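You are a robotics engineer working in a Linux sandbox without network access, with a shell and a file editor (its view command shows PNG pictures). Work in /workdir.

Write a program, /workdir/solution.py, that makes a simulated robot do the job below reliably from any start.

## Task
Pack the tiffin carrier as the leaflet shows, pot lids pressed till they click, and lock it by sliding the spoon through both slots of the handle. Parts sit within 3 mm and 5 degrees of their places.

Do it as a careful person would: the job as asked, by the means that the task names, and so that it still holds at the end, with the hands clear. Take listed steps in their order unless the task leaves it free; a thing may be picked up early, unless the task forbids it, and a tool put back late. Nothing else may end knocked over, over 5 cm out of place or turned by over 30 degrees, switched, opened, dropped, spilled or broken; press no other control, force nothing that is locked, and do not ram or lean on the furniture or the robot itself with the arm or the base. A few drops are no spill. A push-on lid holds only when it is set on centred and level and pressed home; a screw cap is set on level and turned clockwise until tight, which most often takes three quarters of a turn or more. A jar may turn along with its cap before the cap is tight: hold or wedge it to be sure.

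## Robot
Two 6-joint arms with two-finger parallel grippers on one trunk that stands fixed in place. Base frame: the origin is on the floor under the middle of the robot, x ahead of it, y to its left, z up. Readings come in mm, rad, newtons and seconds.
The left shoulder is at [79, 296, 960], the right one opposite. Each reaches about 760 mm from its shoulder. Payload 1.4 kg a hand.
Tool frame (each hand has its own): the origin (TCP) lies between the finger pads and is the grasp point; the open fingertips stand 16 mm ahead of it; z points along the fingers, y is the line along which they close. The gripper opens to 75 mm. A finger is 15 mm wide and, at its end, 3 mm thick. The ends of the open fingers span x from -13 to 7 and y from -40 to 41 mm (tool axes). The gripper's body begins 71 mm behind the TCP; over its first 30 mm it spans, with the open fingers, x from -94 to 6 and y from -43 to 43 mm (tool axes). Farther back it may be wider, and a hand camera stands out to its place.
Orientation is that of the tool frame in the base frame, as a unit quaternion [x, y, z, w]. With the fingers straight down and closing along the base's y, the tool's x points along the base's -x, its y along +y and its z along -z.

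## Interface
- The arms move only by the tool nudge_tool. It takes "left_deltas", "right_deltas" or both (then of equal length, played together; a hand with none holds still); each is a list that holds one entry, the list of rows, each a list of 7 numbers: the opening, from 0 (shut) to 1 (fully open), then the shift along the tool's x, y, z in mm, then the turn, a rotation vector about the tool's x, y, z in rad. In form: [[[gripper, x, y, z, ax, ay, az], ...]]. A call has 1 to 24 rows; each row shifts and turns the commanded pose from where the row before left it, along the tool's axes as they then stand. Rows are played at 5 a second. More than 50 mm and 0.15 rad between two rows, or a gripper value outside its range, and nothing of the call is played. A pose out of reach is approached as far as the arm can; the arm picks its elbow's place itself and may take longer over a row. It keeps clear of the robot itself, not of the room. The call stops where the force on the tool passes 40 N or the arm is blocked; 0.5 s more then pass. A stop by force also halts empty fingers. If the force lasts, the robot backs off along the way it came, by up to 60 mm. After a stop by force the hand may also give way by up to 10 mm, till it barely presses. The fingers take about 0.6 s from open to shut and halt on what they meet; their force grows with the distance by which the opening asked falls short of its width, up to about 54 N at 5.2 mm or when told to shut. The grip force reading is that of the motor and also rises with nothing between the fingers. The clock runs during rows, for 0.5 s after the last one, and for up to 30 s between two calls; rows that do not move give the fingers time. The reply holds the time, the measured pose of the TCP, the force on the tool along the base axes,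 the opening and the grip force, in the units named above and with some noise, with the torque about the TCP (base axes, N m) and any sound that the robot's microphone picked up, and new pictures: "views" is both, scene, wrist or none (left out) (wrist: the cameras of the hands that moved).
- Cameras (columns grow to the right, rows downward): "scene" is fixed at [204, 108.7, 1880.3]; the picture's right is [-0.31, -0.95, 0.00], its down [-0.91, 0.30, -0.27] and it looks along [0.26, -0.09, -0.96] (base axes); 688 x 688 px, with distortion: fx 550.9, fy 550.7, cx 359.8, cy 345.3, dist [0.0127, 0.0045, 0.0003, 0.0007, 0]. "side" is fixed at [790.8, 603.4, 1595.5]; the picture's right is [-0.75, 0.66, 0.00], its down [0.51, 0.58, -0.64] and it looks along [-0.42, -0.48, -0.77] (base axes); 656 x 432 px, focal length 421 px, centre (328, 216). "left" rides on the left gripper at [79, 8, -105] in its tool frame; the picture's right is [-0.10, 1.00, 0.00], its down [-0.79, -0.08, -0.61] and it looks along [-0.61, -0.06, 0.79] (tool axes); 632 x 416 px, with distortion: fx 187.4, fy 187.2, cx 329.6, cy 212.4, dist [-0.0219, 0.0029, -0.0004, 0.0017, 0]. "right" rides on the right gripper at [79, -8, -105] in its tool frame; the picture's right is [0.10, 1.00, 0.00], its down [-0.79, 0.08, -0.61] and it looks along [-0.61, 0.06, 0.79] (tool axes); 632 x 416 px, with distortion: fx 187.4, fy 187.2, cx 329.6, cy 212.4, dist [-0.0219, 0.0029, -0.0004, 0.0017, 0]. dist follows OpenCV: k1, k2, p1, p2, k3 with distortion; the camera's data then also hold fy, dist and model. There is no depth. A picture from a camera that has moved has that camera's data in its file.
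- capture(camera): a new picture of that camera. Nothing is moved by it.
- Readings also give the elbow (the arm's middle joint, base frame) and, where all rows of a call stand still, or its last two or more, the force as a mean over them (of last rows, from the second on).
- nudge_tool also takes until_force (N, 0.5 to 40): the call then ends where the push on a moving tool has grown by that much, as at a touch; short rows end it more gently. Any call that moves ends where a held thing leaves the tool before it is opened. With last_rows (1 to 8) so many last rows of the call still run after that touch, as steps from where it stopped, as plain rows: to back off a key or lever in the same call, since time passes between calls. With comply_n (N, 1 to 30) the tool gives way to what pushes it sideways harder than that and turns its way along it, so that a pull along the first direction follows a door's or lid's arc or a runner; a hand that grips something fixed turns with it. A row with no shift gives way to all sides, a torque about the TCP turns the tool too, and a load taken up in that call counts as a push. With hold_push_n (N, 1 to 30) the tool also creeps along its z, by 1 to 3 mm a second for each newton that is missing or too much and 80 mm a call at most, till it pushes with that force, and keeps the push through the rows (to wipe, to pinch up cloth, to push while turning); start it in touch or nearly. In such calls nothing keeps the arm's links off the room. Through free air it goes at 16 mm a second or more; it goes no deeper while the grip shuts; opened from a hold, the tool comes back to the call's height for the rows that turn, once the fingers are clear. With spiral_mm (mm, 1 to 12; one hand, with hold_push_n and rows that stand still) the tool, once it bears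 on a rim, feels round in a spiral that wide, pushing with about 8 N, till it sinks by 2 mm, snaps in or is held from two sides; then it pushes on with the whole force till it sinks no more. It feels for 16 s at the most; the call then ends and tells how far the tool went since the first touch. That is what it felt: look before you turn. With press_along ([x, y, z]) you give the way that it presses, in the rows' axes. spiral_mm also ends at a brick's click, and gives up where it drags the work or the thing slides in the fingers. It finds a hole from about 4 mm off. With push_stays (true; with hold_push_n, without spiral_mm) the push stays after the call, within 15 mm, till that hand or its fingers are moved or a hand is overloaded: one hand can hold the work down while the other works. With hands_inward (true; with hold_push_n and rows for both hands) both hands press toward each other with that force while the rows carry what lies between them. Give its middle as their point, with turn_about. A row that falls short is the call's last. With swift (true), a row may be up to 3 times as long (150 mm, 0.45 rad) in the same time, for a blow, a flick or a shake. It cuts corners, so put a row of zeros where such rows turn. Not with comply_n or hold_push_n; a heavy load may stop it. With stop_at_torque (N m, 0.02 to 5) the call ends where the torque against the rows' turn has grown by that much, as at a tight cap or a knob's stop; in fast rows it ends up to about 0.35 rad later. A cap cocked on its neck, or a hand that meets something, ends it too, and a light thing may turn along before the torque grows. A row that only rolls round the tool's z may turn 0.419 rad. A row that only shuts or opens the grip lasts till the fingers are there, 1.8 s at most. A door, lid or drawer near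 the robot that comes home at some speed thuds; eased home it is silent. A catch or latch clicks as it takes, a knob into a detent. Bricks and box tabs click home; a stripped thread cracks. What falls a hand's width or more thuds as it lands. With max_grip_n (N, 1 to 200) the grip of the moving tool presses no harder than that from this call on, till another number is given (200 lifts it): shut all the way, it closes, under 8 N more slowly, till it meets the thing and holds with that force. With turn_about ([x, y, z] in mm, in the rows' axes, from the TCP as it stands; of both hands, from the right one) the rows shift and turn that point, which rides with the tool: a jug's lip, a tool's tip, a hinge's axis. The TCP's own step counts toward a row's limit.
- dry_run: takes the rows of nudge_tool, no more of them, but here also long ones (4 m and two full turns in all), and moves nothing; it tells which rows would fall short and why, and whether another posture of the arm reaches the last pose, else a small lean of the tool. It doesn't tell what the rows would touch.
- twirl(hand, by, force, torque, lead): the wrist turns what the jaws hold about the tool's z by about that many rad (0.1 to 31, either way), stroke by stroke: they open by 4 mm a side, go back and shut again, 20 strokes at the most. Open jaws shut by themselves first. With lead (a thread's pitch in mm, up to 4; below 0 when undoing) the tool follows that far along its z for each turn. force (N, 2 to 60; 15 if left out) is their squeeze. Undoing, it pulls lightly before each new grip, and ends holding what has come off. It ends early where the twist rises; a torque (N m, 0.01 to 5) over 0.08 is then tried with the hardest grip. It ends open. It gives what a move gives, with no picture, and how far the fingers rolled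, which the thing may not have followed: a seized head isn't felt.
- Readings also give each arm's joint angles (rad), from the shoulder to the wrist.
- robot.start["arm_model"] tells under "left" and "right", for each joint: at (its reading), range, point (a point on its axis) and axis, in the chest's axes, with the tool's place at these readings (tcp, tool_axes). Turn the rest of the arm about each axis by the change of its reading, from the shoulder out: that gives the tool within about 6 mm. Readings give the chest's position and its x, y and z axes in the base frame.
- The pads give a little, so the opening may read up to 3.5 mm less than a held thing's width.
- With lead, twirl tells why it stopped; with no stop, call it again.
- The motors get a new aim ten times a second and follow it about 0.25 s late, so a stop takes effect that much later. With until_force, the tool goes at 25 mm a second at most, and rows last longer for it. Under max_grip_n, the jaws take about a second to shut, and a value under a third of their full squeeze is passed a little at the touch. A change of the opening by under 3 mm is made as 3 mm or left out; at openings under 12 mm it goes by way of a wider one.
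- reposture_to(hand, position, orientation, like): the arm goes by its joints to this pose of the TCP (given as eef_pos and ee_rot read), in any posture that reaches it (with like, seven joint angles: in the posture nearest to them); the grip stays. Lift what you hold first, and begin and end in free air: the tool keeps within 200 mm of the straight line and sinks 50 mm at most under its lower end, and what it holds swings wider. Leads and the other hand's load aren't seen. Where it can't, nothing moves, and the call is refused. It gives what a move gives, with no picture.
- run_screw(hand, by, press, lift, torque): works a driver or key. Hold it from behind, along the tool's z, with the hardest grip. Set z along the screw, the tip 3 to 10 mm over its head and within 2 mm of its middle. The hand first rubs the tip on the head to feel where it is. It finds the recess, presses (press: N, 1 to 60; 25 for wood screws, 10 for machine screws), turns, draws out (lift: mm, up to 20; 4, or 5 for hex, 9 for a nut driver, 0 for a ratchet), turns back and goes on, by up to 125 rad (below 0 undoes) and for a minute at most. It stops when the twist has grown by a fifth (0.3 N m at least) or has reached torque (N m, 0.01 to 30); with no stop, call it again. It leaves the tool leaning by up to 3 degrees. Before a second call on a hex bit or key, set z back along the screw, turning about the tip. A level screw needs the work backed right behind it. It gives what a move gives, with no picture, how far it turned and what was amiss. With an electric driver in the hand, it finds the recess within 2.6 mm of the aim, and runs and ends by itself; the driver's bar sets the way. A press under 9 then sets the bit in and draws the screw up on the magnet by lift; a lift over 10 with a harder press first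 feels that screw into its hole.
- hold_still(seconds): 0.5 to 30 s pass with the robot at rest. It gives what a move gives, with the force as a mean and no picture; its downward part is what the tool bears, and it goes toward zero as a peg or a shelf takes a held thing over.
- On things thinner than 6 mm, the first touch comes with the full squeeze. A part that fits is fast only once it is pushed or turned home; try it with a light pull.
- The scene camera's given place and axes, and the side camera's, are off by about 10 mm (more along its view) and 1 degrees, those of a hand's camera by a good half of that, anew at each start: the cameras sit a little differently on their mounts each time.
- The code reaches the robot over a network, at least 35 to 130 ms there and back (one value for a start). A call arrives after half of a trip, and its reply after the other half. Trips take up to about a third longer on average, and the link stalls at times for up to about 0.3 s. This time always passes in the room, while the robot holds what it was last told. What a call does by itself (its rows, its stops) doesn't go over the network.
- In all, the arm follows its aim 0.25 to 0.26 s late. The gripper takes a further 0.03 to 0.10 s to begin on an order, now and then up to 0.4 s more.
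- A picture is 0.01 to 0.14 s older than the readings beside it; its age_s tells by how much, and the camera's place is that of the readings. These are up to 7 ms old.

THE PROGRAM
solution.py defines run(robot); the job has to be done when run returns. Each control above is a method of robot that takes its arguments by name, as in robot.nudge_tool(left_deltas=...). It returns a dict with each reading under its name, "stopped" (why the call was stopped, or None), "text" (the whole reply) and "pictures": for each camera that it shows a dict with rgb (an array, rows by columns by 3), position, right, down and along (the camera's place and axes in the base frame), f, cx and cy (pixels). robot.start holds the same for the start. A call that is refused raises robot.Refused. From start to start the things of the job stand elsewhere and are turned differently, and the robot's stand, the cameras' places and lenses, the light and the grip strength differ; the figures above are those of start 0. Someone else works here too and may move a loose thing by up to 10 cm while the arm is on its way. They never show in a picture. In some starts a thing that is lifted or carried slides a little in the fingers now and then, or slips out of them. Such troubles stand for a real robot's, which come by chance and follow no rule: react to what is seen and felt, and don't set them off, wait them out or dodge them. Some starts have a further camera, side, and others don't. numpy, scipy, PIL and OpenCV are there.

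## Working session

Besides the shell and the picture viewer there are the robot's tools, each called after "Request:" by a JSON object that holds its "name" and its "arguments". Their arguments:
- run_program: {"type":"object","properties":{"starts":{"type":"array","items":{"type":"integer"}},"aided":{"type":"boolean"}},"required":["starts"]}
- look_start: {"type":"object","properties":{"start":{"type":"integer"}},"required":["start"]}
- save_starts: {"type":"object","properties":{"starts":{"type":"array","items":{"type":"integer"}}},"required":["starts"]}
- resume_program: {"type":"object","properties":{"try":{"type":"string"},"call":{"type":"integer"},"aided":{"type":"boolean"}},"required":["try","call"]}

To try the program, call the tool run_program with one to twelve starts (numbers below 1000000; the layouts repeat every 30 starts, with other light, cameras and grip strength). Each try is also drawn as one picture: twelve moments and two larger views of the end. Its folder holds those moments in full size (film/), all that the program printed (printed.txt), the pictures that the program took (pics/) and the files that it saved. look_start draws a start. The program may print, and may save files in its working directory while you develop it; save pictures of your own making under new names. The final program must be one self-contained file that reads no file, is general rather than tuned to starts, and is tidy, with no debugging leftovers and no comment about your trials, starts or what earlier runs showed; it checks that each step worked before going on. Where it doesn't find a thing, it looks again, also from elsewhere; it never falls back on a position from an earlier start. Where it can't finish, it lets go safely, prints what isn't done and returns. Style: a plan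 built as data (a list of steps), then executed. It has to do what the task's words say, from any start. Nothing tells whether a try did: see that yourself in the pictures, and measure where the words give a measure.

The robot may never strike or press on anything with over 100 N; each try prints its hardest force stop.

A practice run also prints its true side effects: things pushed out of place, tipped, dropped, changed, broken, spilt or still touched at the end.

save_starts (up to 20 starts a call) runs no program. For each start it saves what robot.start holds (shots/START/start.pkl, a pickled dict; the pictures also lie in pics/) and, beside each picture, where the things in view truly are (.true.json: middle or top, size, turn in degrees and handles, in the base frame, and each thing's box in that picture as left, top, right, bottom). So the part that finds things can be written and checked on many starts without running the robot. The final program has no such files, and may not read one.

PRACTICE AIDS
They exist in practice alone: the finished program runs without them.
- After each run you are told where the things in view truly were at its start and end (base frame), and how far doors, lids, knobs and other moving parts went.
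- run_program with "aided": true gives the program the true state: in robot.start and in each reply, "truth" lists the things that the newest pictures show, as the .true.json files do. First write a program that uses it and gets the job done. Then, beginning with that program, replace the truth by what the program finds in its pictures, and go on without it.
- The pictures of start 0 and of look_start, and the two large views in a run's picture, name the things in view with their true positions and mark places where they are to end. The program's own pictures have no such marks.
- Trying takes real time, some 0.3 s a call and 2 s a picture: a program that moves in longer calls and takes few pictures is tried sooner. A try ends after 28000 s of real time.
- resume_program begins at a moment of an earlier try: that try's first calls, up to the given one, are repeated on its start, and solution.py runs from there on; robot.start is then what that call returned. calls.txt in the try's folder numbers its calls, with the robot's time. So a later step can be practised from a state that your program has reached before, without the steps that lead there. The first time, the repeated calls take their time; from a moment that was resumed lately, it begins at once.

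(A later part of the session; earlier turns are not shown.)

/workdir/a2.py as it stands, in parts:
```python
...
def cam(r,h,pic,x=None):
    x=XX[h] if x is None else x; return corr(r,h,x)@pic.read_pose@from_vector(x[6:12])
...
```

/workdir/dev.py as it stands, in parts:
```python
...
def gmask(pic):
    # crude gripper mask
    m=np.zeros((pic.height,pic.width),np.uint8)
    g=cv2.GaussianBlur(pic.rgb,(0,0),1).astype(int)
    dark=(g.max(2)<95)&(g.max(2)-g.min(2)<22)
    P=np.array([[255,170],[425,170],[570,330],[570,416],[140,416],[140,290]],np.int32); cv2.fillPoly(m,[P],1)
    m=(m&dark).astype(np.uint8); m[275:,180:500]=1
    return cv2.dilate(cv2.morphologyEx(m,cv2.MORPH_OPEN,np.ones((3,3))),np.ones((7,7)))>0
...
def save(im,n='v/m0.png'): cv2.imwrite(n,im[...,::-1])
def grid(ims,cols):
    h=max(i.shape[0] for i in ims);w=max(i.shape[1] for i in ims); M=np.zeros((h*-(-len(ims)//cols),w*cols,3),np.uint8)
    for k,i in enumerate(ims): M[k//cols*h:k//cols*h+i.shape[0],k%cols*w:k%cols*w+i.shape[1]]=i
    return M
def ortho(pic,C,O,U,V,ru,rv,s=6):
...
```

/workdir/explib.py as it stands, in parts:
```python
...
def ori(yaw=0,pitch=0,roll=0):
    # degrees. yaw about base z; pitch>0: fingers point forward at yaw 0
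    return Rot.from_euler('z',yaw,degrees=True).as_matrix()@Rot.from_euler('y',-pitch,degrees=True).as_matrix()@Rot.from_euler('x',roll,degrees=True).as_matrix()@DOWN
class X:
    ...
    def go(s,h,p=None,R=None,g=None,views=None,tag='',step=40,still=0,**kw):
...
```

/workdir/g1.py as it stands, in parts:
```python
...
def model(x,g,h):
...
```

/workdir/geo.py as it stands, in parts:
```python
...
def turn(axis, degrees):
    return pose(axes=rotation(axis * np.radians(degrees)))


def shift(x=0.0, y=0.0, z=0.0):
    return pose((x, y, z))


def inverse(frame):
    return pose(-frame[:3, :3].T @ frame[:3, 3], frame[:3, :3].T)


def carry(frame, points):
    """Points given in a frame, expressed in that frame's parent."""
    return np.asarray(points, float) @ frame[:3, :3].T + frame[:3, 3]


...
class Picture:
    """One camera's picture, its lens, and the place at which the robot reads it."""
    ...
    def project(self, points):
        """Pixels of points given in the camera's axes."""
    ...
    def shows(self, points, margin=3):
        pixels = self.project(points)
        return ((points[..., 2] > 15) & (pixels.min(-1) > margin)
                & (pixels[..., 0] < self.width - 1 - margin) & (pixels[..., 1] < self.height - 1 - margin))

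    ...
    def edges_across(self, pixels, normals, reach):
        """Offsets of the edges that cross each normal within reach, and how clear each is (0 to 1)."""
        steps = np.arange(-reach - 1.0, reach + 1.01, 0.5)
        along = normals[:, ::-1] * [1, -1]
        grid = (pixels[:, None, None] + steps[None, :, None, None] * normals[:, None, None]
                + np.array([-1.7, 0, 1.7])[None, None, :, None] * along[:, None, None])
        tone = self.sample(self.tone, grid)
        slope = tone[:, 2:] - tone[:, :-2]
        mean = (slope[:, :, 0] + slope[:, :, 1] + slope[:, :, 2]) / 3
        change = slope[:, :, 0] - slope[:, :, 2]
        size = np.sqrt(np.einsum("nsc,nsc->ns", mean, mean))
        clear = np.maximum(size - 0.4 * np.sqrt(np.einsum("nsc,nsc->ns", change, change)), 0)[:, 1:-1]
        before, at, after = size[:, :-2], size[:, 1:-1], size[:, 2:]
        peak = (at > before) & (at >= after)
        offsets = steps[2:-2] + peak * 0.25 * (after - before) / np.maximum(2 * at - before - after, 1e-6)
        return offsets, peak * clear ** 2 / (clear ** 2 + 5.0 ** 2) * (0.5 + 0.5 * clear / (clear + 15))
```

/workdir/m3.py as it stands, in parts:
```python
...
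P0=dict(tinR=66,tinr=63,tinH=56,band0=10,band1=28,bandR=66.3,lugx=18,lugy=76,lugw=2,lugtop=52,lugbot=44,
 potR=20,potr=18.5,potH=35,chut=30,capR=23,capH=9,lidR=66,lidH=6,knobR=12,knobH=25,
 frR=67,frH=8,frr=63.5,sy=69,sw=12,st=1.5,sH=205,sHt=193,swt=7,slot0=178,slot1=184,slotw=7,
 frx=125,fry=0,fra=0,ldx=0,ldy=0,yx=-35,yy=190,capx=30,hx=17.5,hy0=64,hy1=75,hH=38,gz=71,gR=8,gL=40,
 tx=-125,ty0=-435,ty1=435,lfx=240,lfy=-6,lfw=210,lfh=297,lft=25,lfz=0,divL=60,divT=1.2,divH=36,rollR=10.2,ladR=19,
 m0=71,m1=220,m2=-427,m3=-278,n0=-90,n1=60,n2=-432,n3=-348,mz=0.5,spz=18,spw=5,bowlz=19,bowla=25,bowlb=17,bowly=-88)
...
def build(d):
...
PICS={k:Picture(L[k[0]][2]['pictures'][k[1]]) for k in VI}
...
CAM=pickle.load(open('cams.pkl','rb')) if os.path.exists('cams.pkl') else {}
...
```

```bash
cd /workdir && export OMP_NUM_THREADS=1; cat > t.py <<'EOF'
from m3 import *
O=np.array([360+P0['frx'],-50+P0['fry'],759]); ims=[]
def crop(k,c,r,s):
    pic=PICS[k]; u=pic.project(carry(inverse(CAM[k]),c)).astype(int); x0=np.clip(u[0]-r,0,632-2*r); y0=np.clip(u[1]-r,0,416-2*r)
    return cv2.resize(pic.rgb[y0:y0+2*r,x0:x0+2*r][::-1,::-1],None,fx=s,fy=s,interpolation=cv2.INTER_CUBIC)
for k in ((13,'right'),(10,'right'),(24,'left')): ims.append(crop(k,O,90,3.3))
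for k,c in (((11,'right'),[360,-120,780]),((13,'right'),[360,20,780]),((5,'right'),O+[0,68,190])): ims.append(crop(k,np.array(c),50,6))
save(grid(ims,3))
EOF
python3 t.py
```

```text
(no output)
```

View /workdir/v/m0.png

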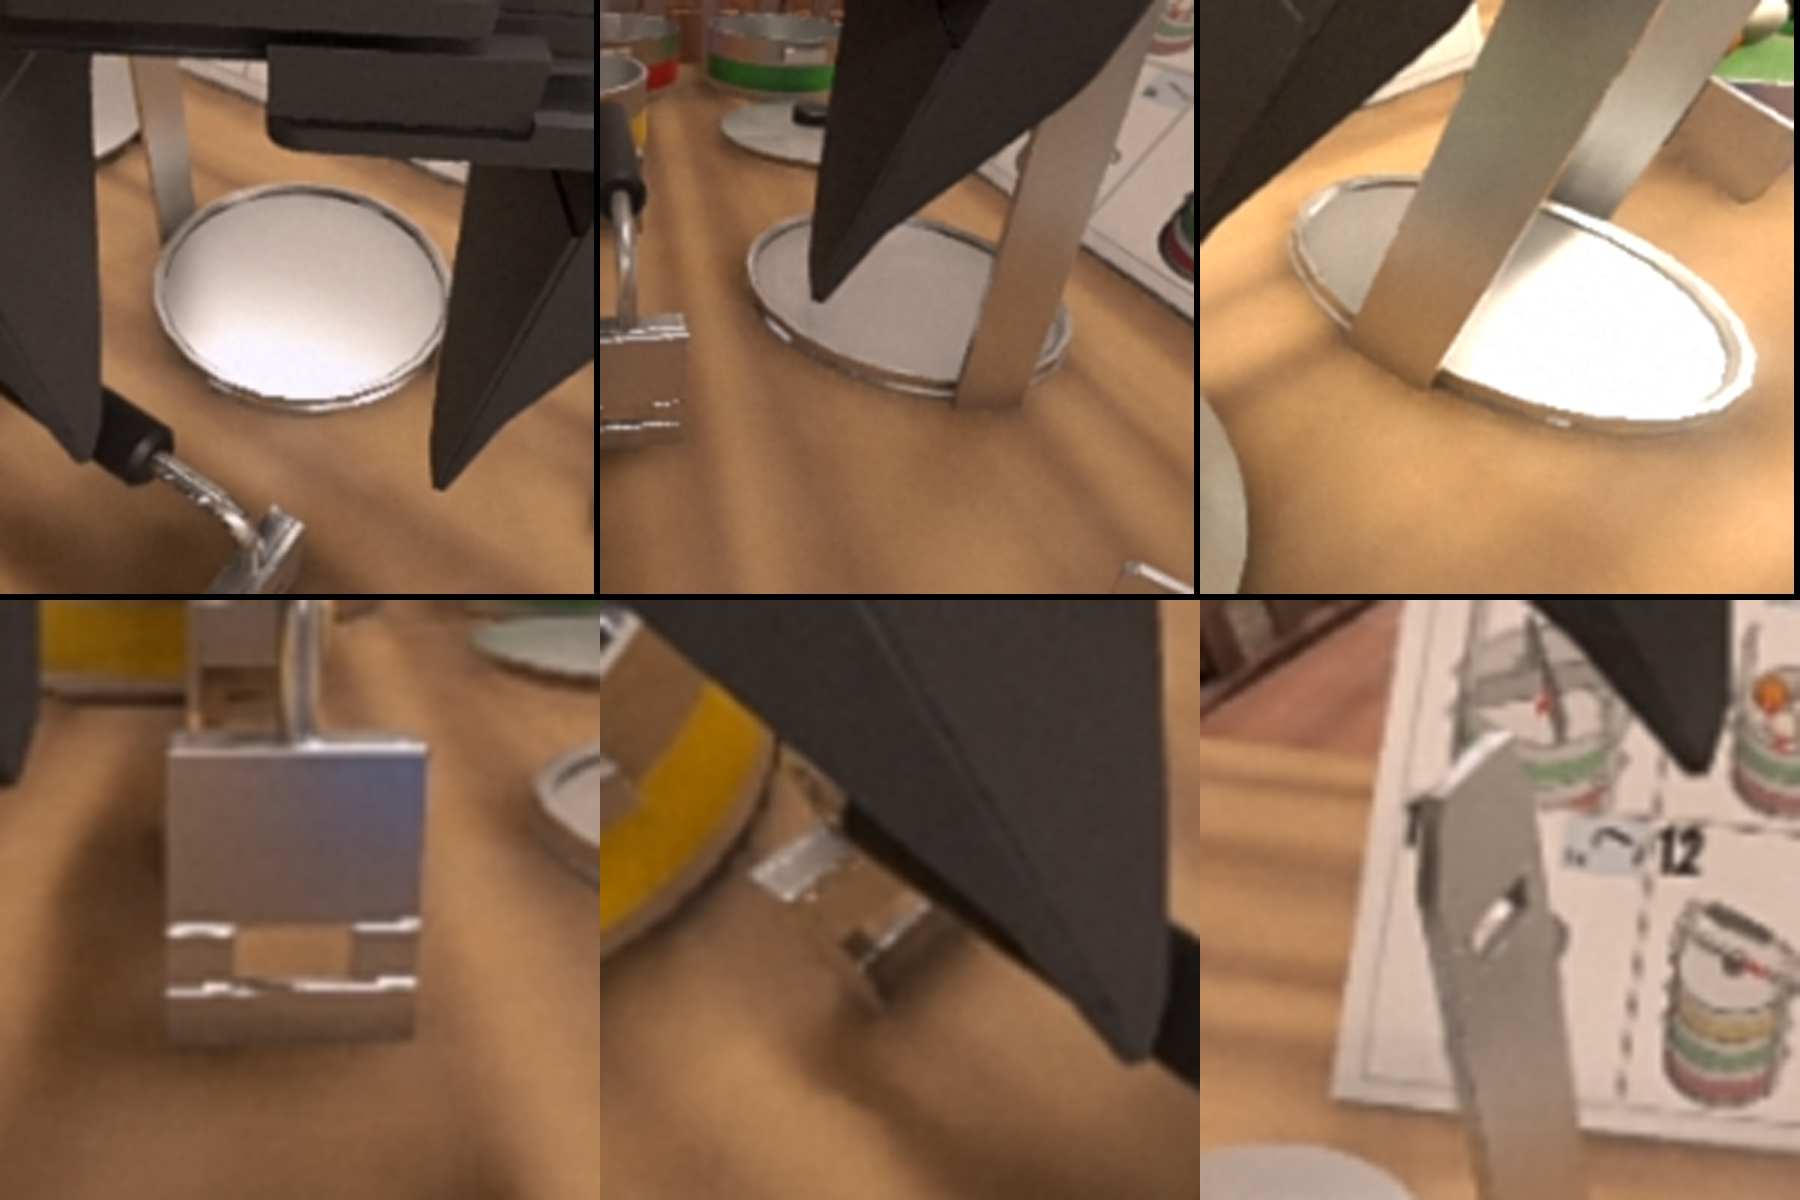

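```bash
cd /workdir && export OMP_NUM_THREADS=1; cat > e7.py <<'EOF'
def run(robot):
    x=X(robot); W='wrist'
    import builtins; pr=builtins.print; f=open('out.txt','w'); builtins.print=lambda *a,**k: pr(*a,file=f,flush=True)
    x.go('right',[250,-400,1010],ori(-20)); x.go('left',[250,400,1010],ori(20))
    x.go('right',[450,-230,1010],ori(0,30))
    x.go('right',[600,-215,990],ori(0,60),views=W,still=1)
    x.go('right',[620,-215,930],ori(0,60),views=W,still=1)
    x.go('right',[590,-215,870],ori(0,50),views=W,still=1)
    x.go('right',[600,-215,1030],ori(0,60))
    x.go('right',[660,-200,1030],ori(15,65),views=W,still=1)
    x.go('right',[640,-60,1070],ori(15,65),views=W,still=1)
    x.go('right',[450,-230,1070],ori(0,40))
    x.go('right',[250,-400,1010],ori(-20))
    x.go('left',[450,130,1010],ori(0,30))
    x.go('left',[610,100,960],ori(-15,55),views=W,still=1)
    x.go('left',[640,80,1020],ori(-20,65),views=W,still=1)
    x.go('left',[680,30,1060],ori(-20,70),views=W,still=1)
    builtins.print=pr
    x.save()
EOF
cat kin.py explib.py e7.py > solution.py
```

```text
(no output)
```

Request:
{"name": "run_program", "arguments": {"starts": [2], "aided": true}}

```text
start 2: the program ran to its end; ended at 27 s after 15 calls; force stops 0; side effects: none; picture: runs/010_start2/film.png
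truly, at the start (base frame, mm): red tin middle [370.0, 295.0, 787.0], turned -90.0 degrees; chutney pot middle [320.0, -215.0, 776.0], turned 0.0 degrees; chutney pot middle [320.0, -285.0, 776.0], turned -90.0 degrees; chutney pot middle [320.0, -355.0, 776.0], turned -90.0 degrees; pitha roll middle [293.0, -440.0, 769.0], turned -90.0 degrees; cross divider middle [500.0, -240.0, 777.0], turned 0.0 degrees; orange laddoo middle [470.0, -367.0, 777.0], turned 0.0 degrees; white coconut laddoo middle [470.0, -437.0, 777.0], turned 0.0 degrees; green tin middle [530.0, 295.0, 787.0], turned -90.0 degrees; orange laddoo middle [540.0, -367.0, 777.0], turned 0.0 degrees; pitha roll middle [345.0, -440.0, 769.0], turned -90.0 degrees; pitha roll middle [397.0, -440.0, 769.0], turned -90.0 degrees; white coconut laddoo middle [540.0, -437.0, 777.0], turned 0.0 degrees; carrier lid middle [514.0, 147.0, 771.0], turned 2.0 degrees; carrier handle middle [360.0, -50.0, 798.0], turned -90.0 degrees; locking spoon middle [275.0, -72.0, 775.0], turned -90.0 degrees
truly, at the end (base frame, mm): red tin middle [370.0, 295.0, 787.0], turned -90.0 degrees; chutney pot middle [320.0, -215.0, 776.0], turned 0.0 degrees; chutney pot middle [320.0, -285.0, 776.0], turned -90.0 degrees; chutney pot middle [320.0, -355.0, 776.0], turned -90.0 degrees; pitha roll middle [293.0, -440.0, 769.0], turned -90.0 degrees; cross divider middle [500.0, -240.0, 777.0], turned 0.0 degrees; orange laddoo middle [470.0, -367.0, 777.0], turned 0.0 degrees; white coconut laddoo middle [470.0, -437.0, 777.0], turned 0.0 degrees; green tin middle [530.0, 295.0, 787.0], turned -90.0 degrees; orange laddoo middle [540.0, -367.0, 777.0], turned 0.0 degrees; pitha roll middle [345.0, -440.0, 769.0],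 turned -90.0 degrees; pitha roll middle [397.0, -440.0, 769.0], turned -90.0 degrees; white coconut laddoo middle [540.0, -437.0, 777.0], turned 0.0 degrees; carrier lid middle [514.0, 147.0, 771.0], turned 2.0 degrees; carrier handle middle [360.0, -50.0, 798.0], turned -90.0 degrees; locking spoon middle [275.0, -72.0, 775.0], turned -90.0 degrees
```

```bash
cd /workdir && export OMP_NUM_THREADS=1; grep UNRE runs/010_start2/out.txt; cat > t.py <<'EOF'
from a2 import *
M=pickle.load(open('runs/010_start2/log.pkl','rb'))
F=shift(360,-50,759)@shift(P0['lfx'],P0['lfy'],P0['lfz'])@turn(Y,P0['lft']-90)
s=3.6; u,v=np.meshgrid(np.arange(212,-212,-1/s),np.arange(275,0,-1/s)); P=carry(F,np.stack([v,u,0*u],-1))
best=np.zeros(u.shape); out=np.zeros(u.shape+(3,),np.uint8)
for e in M[1:]:
    for h in e[2]['pictures']:
        pic=Picture(e[2]['pictures'][h]); C=cam(e[2],h,pic); c=carry(inverse(C),P); uv=pic.project(c).astype(np.float32)
        m=cv2.remap(cv2.dilate(gmask(pic).astype(np.uint8),np.ones((9,9))),uv,None,cv2.INTER_NEAREST)
        gx=np.gradient(uv,axis=1); gy=np.gradient(uv,axis=0); q=np.sqrt(np.abs(gx[...,0]*gy[...,1]-gx[...,1]*gy[...,0]))*pic.shows(c)*(m==0)*(c[...,2]/np.linalg.norm(c,axis=-1))
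        im=cv2.remap(pic.rgb,uv,None,cv2.INTER_CUBIC); k=q>best; out[k]=im[k]; best[k]=q[k]
save(out); cv2.imwrite('v/leaflet.png',out[...,::-1])
EOF
python3 t.py >/dev/null
```

```text
(no output)
```

View /workdir/v/m0.png

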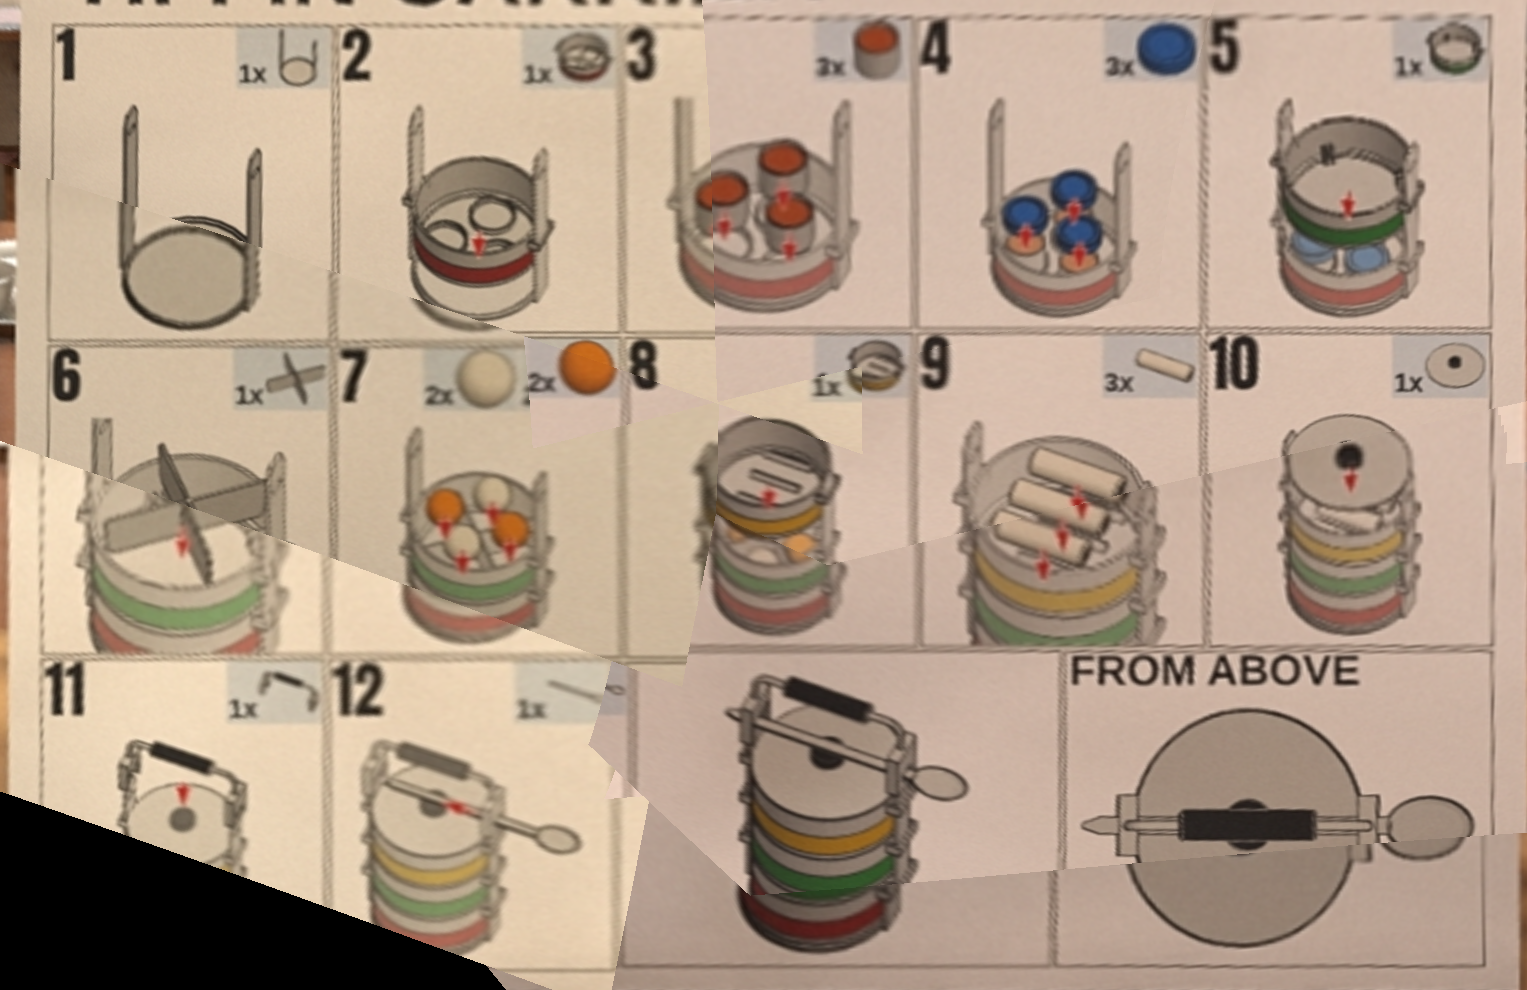

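```bash
cd /workdir && export OMP_NUM_THREADS=1; cat > t.py <<'EOF'
from a2 import *
M=pickle.load(open('runs/010_start2/log.pkl','rb'))
F=shift(360,-50,759)@shift(P0['lfx'],P0['lfy'],P0['lfz'])@turn(Y,P0['lft']-90)
ims=[]
for (px,py),hw,s in(((478,540),26,16),((1060,520),33,12.6),((1275,826),60,14)):
    c0=carry(F,[275-py/3.6,212-px/3.6,0]); b=[]
    for e in M[1:]:
        for h in e[2]['pictures']:
            pic=Picture(e[2]['pictures'][h]); C=cam(e[2],h,pic); cs=carry(inverse(C),c0+np.array([[0,0,0],[0,hw,0],[0,-hw,0]])); u=pic.project(cs).astype(int)
            if pic.shows(cs,10).all() and not gmask(pic)[u[:,1],u[:,0]].any(): b.append((np.linalg.norm(cs[0]),pic,C))
    _,pic,C=min(b,key=lambda t:t[0])
    ims.append(ortho(pic,C,c0,-F[:3,1],F[:3,0],(-hw,hw),(-min(hw,26) if hw<50 else -12,min(hw,26) if hw<50 else 12),s))
save(np.vstack([grid(ims[:2],2)[:,:1660],ims[2][:,:1660]]))
EOF
python3 t.py >/dev/null
```

```text
(no output)
```

View /workdir/v/m0.png

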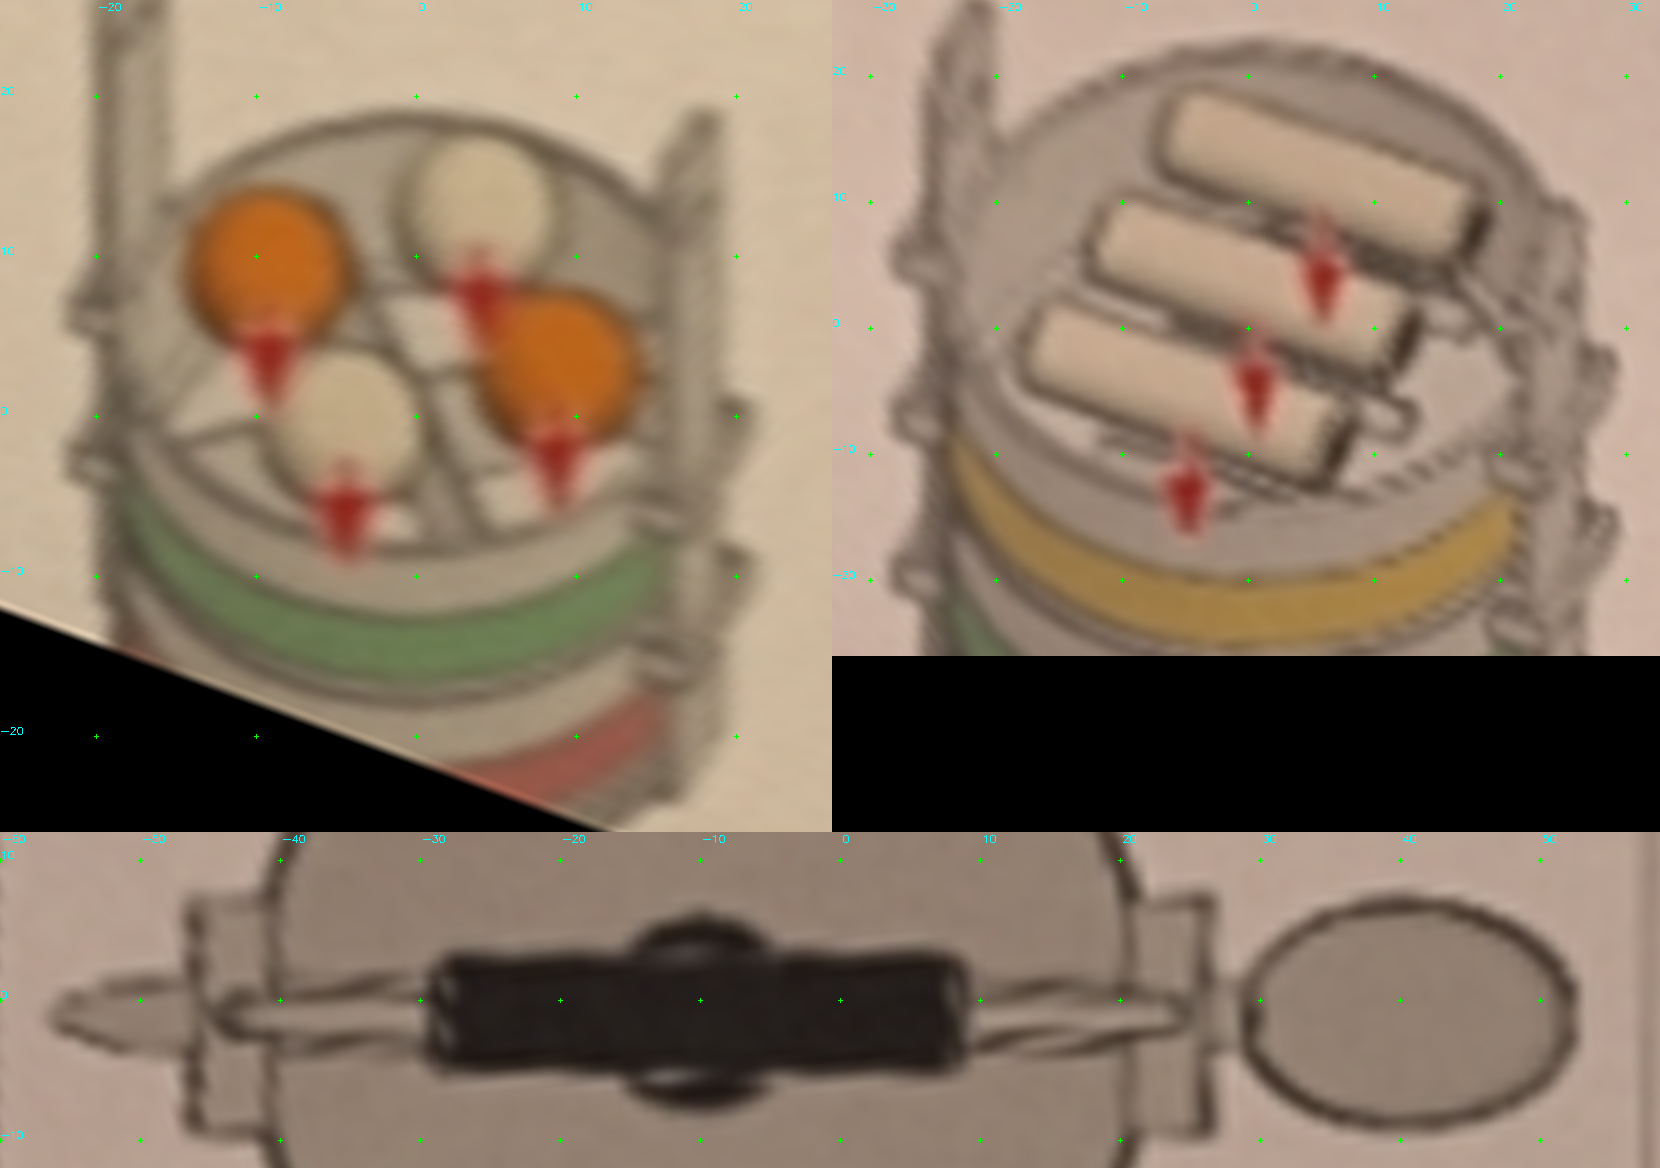

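```bash
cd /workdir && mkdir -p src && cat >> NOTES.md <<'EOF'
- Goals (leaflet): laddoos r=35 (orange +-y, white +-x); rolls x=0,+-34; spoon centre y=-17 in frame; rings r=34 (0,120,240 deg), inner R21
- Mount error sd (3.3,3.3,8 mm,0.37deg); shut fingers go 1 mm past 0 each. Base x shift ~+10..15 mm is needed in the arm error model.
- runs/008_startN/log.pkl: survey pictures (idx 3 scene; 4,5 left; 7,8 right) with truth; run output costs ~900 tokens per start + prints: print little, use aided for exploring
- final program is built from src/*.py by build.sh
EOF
cat > src/s1_geometry.py <<'EOF'
"""Packs the tiffin carrier as its leaflet shows and locks it with the spoon.

Every part is known by its shape. The program finds the parts in its pictures, keeps one estimate of
where they, the hands and the cameras truly are, and works through PLAN step by step. Lengths are in mm.
"""
from dataclasses import dataclass, field
from itertools import product

import cv2
import numpy as np
from scipy.sparse.csgraph import dijkstra
from scipy.spatial.transform import Rotation

# ---------------------------------------------------------------- geometry

X, Y, Z = np.eye(3)


def pose(place=(0, 0, 0), axes=None):
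    result = np.eye(4)
    result[:3, 3] = place
    if axes is not None:
        result[:3, :3] = axes
    return result


def shift(x=0.0, y=0.0, z=0.0):
    return pose((x, y, z))


def turn(axis, degrees):
    return from_vector(np.r_[0, 0, 0, axis * np.radians(degrees)])


def from_vector(six):
    """The pose of a shift and a rotation vector."""
    return pose(six[:3], cv2.Rodrigues(np.array(six[3:], float))[0])


def to_vector(frame):
    return np.r_[frame[:3, 3], Rotation.from_matrix(frame[:3, :3]).as_rotvec()]


def inverse(frame):
    return np.linalg.inv(frame)


def carry(frame, points):
    """Points given in a frame (or in each of a stack of frames), expressed in its parent."""
    points = np.asarray(points, float)
    origin = frame[..., None, :3, 3] if points.ndim > 1 else frame[..., :3, 3]
    return points @ np.swapaxes(frame[..., :3, :3], -1, -2) + origin


def moved(frame, offset):
    """The frame, shifted along its parent's axes."""
    return pose(offset) @ frame


def unit(vectors):
    vectors = np.asarray(vectors, float)
    return vectors / np.maximum(np.linalg.norm(vectors, axis=-1, keepdims=True), 1e-12)


def dot(a, b):
    return (a * b).sum(-1)


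def yaw_of(frame):
    return np.degrees(np.arctan2(frame[1, 0] - frame[0, 1], frame[0, 0] + frame[1, 1]))


def tilt_of(frame):
    return np.degrees(np.arccos(np.clip(frame[2, 2], -1, 1)))


def apart(a, b):
    """The distance and the angle in degrees between two poses."""
    six = to_vector(inverse(a) @ b)
    return np.linalg.norm(six[:3]), np.degrees(np.linalg.norm(six[3:]))


def between(a, b, step, degrees):
    """Even steps on the straight way from pose a (left out) to pose b."""
    distance, angle = apart(a, b)
    count = int(max(1, np.ceil(distance / step), np.ceil(angle / degrees)))
    six = np.outer(np.arange(1, count + 1) / count, to_vector(inverse(a) @ b))
    steps = np.tile(np.eye(4), (count, 1, 1))
    steps[:, :3, :3], steps[:, :3, 3] = Rotation.from_rotvec(six[:, 3:]).as_matrix(), six[:, :3]
    return a @ steps


def adjoint(frame):
    """Maps a small motion in the frame's own axes to a twist about the world's origin."""
    result = np.zeros((6, 6))
    result[:3, :3] = result[3:, 3:] = frame[:3, :3]
    result[:3, 3:] = np.cross(frame[:3, 3], frame[:3, :3].T).T
    return result


def pointing(heading, pitch, roll=0.0):
    """A tool that points down, leaned forward by pitch and sideways by roll, then turned to a heading."""
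    return turn(Z, heading) @ turn(X, roll) @ turn(Y, 180 - pitch)


# ---------------------------------------------------------------- shapes

@dataclass
class Solid:
    """A box (half sizes) or a tube along z (inner radius, outer radius, half height), padded all round."""
    frame: np.ndarray
    is_tube: bool
    size: np.ndarray
    padding: float = 0.0

    def placed(self, frame):
        return Solid(frame @ self.frame, self.is_tube, self.size, self.padding)

    def half_extent(self):
        return (self.size[[1, 1, 2]] if self.is_tube else self.size) + self.padding

    def distance(self, points):
        """How far points lie outside of the solid (negative inside)."""
        local = (points - self.frame[:3, 3]) @ self.frame[:3, :3]
        if self.is_tube:
            inner, outer, half = self.size
            radius = np.hypot(local[:, 0], local[:, 1])
            across = np.maximum(radius - outer, inner - radius) if inner else radius - outer
            beyond = np.c_[across, np.abs(local[:, 2]) - half]
        else:
            beyond = np.abs(local) - self.size
        return np.linalg.norm(np.maximum(beyond, 0), axis=1) + np.minimum(beyond.max(1), 0) - self.padding

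    def hides(self, eye, points):
        """Which points lie behind the solid, seen from the eye."""
        start = (eye - self.frame[:3, 3]) @ self.frame[:3, :3]
        way = (points - eye) @ self.frame[:3, :3] + 1e-9
        half = np.maximum(self.size + 0.68 * self.padding - 0.25, 0.05)
        ends = (np.stack([-half, half])[:, None] - start) / way
        enter, leave = np.maximum(ends.min(0), 0), np.minimum(ends.max(0), 1)
        if not self.is_tube:
            return enter.max(1) < leave.min(1)

        def crossings(radius):
            a, b = dot(way[:, :2], way[:, :2]), way[:, :2] @ start[:2]
            root = np.sqrt(np.maximum(b * b - a * (start[:2] @ start[:2] - radius ** 2), 0))
            return (-b - root) / a, (-b + root) / a

        first, last = crossings(half[1])
        enter, leave = np.maximum(enter[:, 2], first), np.minimum(leave[:, 2], last)
        first, last = crossings(self.size[0] + 0.25 if self.size[0] else 0)
        return (enter < leave) & ~((enter >= first) & (leave <= last))

    def balls(self):
        """Points with radii that stand for the solid when it is carried past other things."""
        def spread(half):
            return np.linspace(-half, half, int(np.ceil(half / 5)) + 1)

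        if self.is_tube:
            radius, angles = self.size[1], np.linspace(0, 2 * np.pi, int(self.size[1] * 0.6) + 2)[1:]
            points = [(radius * np.cos(a), radius * np.sin(a), z) for a in angles for z in spread(self.size[2])]
        else:
            points = list(product(*map(spread, self.size)))
        return np.c_[carry(self.frame, points), np.full(len(points), self.padding)]


def hidden_by(solids, eye, points):
    """Which of the points lie behind one of the solids."""
    hidden = np.zeros(len(points), bool)
    length = np.linalg.norm(points - eye, axis=1)
    sight = (points - eye) / length[:, None]
    for solid in solids:
        way, reach = solid.frame[:3, 3] - eye, np.linalg.norm(solid.half_extent())
        along = sight @ way
        near = np.flatnonzero((way @ way - along ** 2 < reach ** 2) & (along < length + reach) & ~hidden)
        if len(near):
            hidden[near] = solid.hides(eye, points[near])
    return hidden


class Shape:
    """The edges and colours by which a thing shows in pictures, and the solids that it fills."""

    SPACING = 2.5

    def __init__(self):
        self.points = np.zeros((0, 3))
        self.spans = np.zeros((0, 3))
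        self.rods = []
        self.globes = []
        self.solids = []
        self.colour = None
        self.spots = np.zeros((0, 3))

    def path(self, corners, closed=False, spacing=SPACING):
        corners = np.asarray(corners, float)
        if closed:
            corners = np.r_[corners, corners[:1]]
        for a, b in zip(corners[:-1], corners[1:]):
            count = max(1, round(np.linalg.norm(b - a) / spacing))
            self.points = np.r_[self.points, a + np.outer((np.arange(count) + 0.5) / count, b - a)]
            self.spans = np.r_[self.spans, np.tile((b - a) / count, (count, 1))]

    def circle(self, frame, radius, stretch=1.0):
        count = max(16, round(2 * np.pi * radius / self.SPACING))
        angle = (np.arange(count) + 0.5) * 2 * np.pi / count
        cos, sin, scale = np.cos(angle), np.sin(angle), [radius * stretch, radius, 0]
        self.points = np.r_[self.points, carry(frame, np.c_[cos, sin, cos] * scale)]
        self.spans = np.r_[self.spans, np.c_[-sin, cos, cos] * scale * 2 * np.pi / count @ frame[:3, :3].T]

    def rectangle(self, frame, half_x, half_y, spacing=SPACING):
        corners = np.array([[-1, -1, 0], [1, -1, 0], [1, 1, 0], [-1, 1, 0]]) * [half_x, half_y, 0]
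        self.path(carry(frame, corners), closed=True, spacing=spacing)

    def rod(self, a, b, radius):
        self.rods.append((np.array(a, float), np.array(b, float), radius))

    def box(self, low, high, frame=np.eye(4)):
        low, high = np.array(low, float), np.array(high, float)
        self.solids.append(Solid(frame @ pose((low + high) / 2), False, np.abs(high - low) / 2))

    def tube(self, inner, outer, low, high, frame=np.eye(4), padding=0.0):
        size = np.array([inner, outer, (high - low) / 2])
        self.solids.append(Solid(frame @ shift(z=(low + high) / 2), True, size, padding))

    def paint(self, colour, spots):
        self.colour, self.spots = colour, np.asarray(spots, float)

    def outline(self, eye):
        """Edge points and the stretch of edge that each stands for, as seen from a place."""
        points, spans = [self.points], [self.spans]
        for a, b, radius in self.rods:
            axis = unit(b - a)
            out = eye - a - axis * ((eye - a) @ axis)
            if np.linalg.norm(out) < 1.05 * radius:
                continue
            cos = radius / np.linalg.norm(out)
            count = max(1, round(np.linalg.norm(b - a) / self.SPACING))
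            middle = a + np.outer((np.arange(count) + 0.5) / count, b - a)
            for sin in np.sqrt(1 - cos ** 2) * np.array([-1, 1]):
                points.append(middle + radius * (cos * unit(out) + sin * np.cross(axis, unit(out))))
                spans.append(np.tile((b - a) / count, (count, 1)))
        for centre, radii in self.globes:
            out = (eye - centre) / radii
            cos = min(0.9, 1 / np.linalg.norm(out))
            sin = np.sqrt(1 - cos ** 2)
            u = unit(np.cross(out, [0.31, 0.83, 0.02]))
            v = np.cross(unit(out), u)
            angle = np.arange(48)[:, None] * np.pi / 24
            points.append(centre + radii * (cos * unit(out) + sin * (np.cos(angle) * u + np.sin(angle) * v)))
            spans.append(radii * sin * np.pi / 24 * (np.cos(angle) * v - np.sin(angle) * u))
        return np.concatenate(points), np.concatenate(spans)


def ring(radius, z, count=12):
    angle = (np.arange(count) + 0.5) * 2 * np.pi / count
    return np.c_[radius * np.cos(angle), radius * np.sin(angle), np.full(count, z)]


EOF
cat > src/s2_parts.py <<'EOF'
# ---------------------------------------------------------------- the parts
# Each part's origin is the middle of its underside; y runs from strap to strap.

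HALF_TURNS = (np.eye(4), turn(Z, 180))
ALONG_Y = turn(X, -90)
TIN_RADIUS, TIN_BORE, TIN_HEIGHT, TIN_FLOOR, TIN_PITCH = 66.0, 63.0, 56.0, 3.0, 50.0
FRAME_FLOOR, STRAP_INSIDE, STRAP_OUTSIDE, STRAP_TOP = 3.0, 66.6, 68.9, 210.0
SEATS = [turn(Z, angle) @ shift(34.0, 0, TIN_FLOOR) for angle in (0, 120, 240)]


def frame_shape():
    shape = Shape()
    shape.circle(shift(z=7.5), TIN_RADIUS)
    shape.circle(shift(z=7.5), TIN_BORE)
    shape.tube(0, TIN_BORE, 0, FRAME_FLOOR)
    shape.tube(TIN_BORE, TIN_RADIUS, 0, 7.5)
    for side in HALF_TURNS:
        for y in STRAP_INSIDE, STRAP_OUTSIDE:
            half = np.array([[13, y, 10], [13, y, 199], [8.6, y, STRAP_TOP]])
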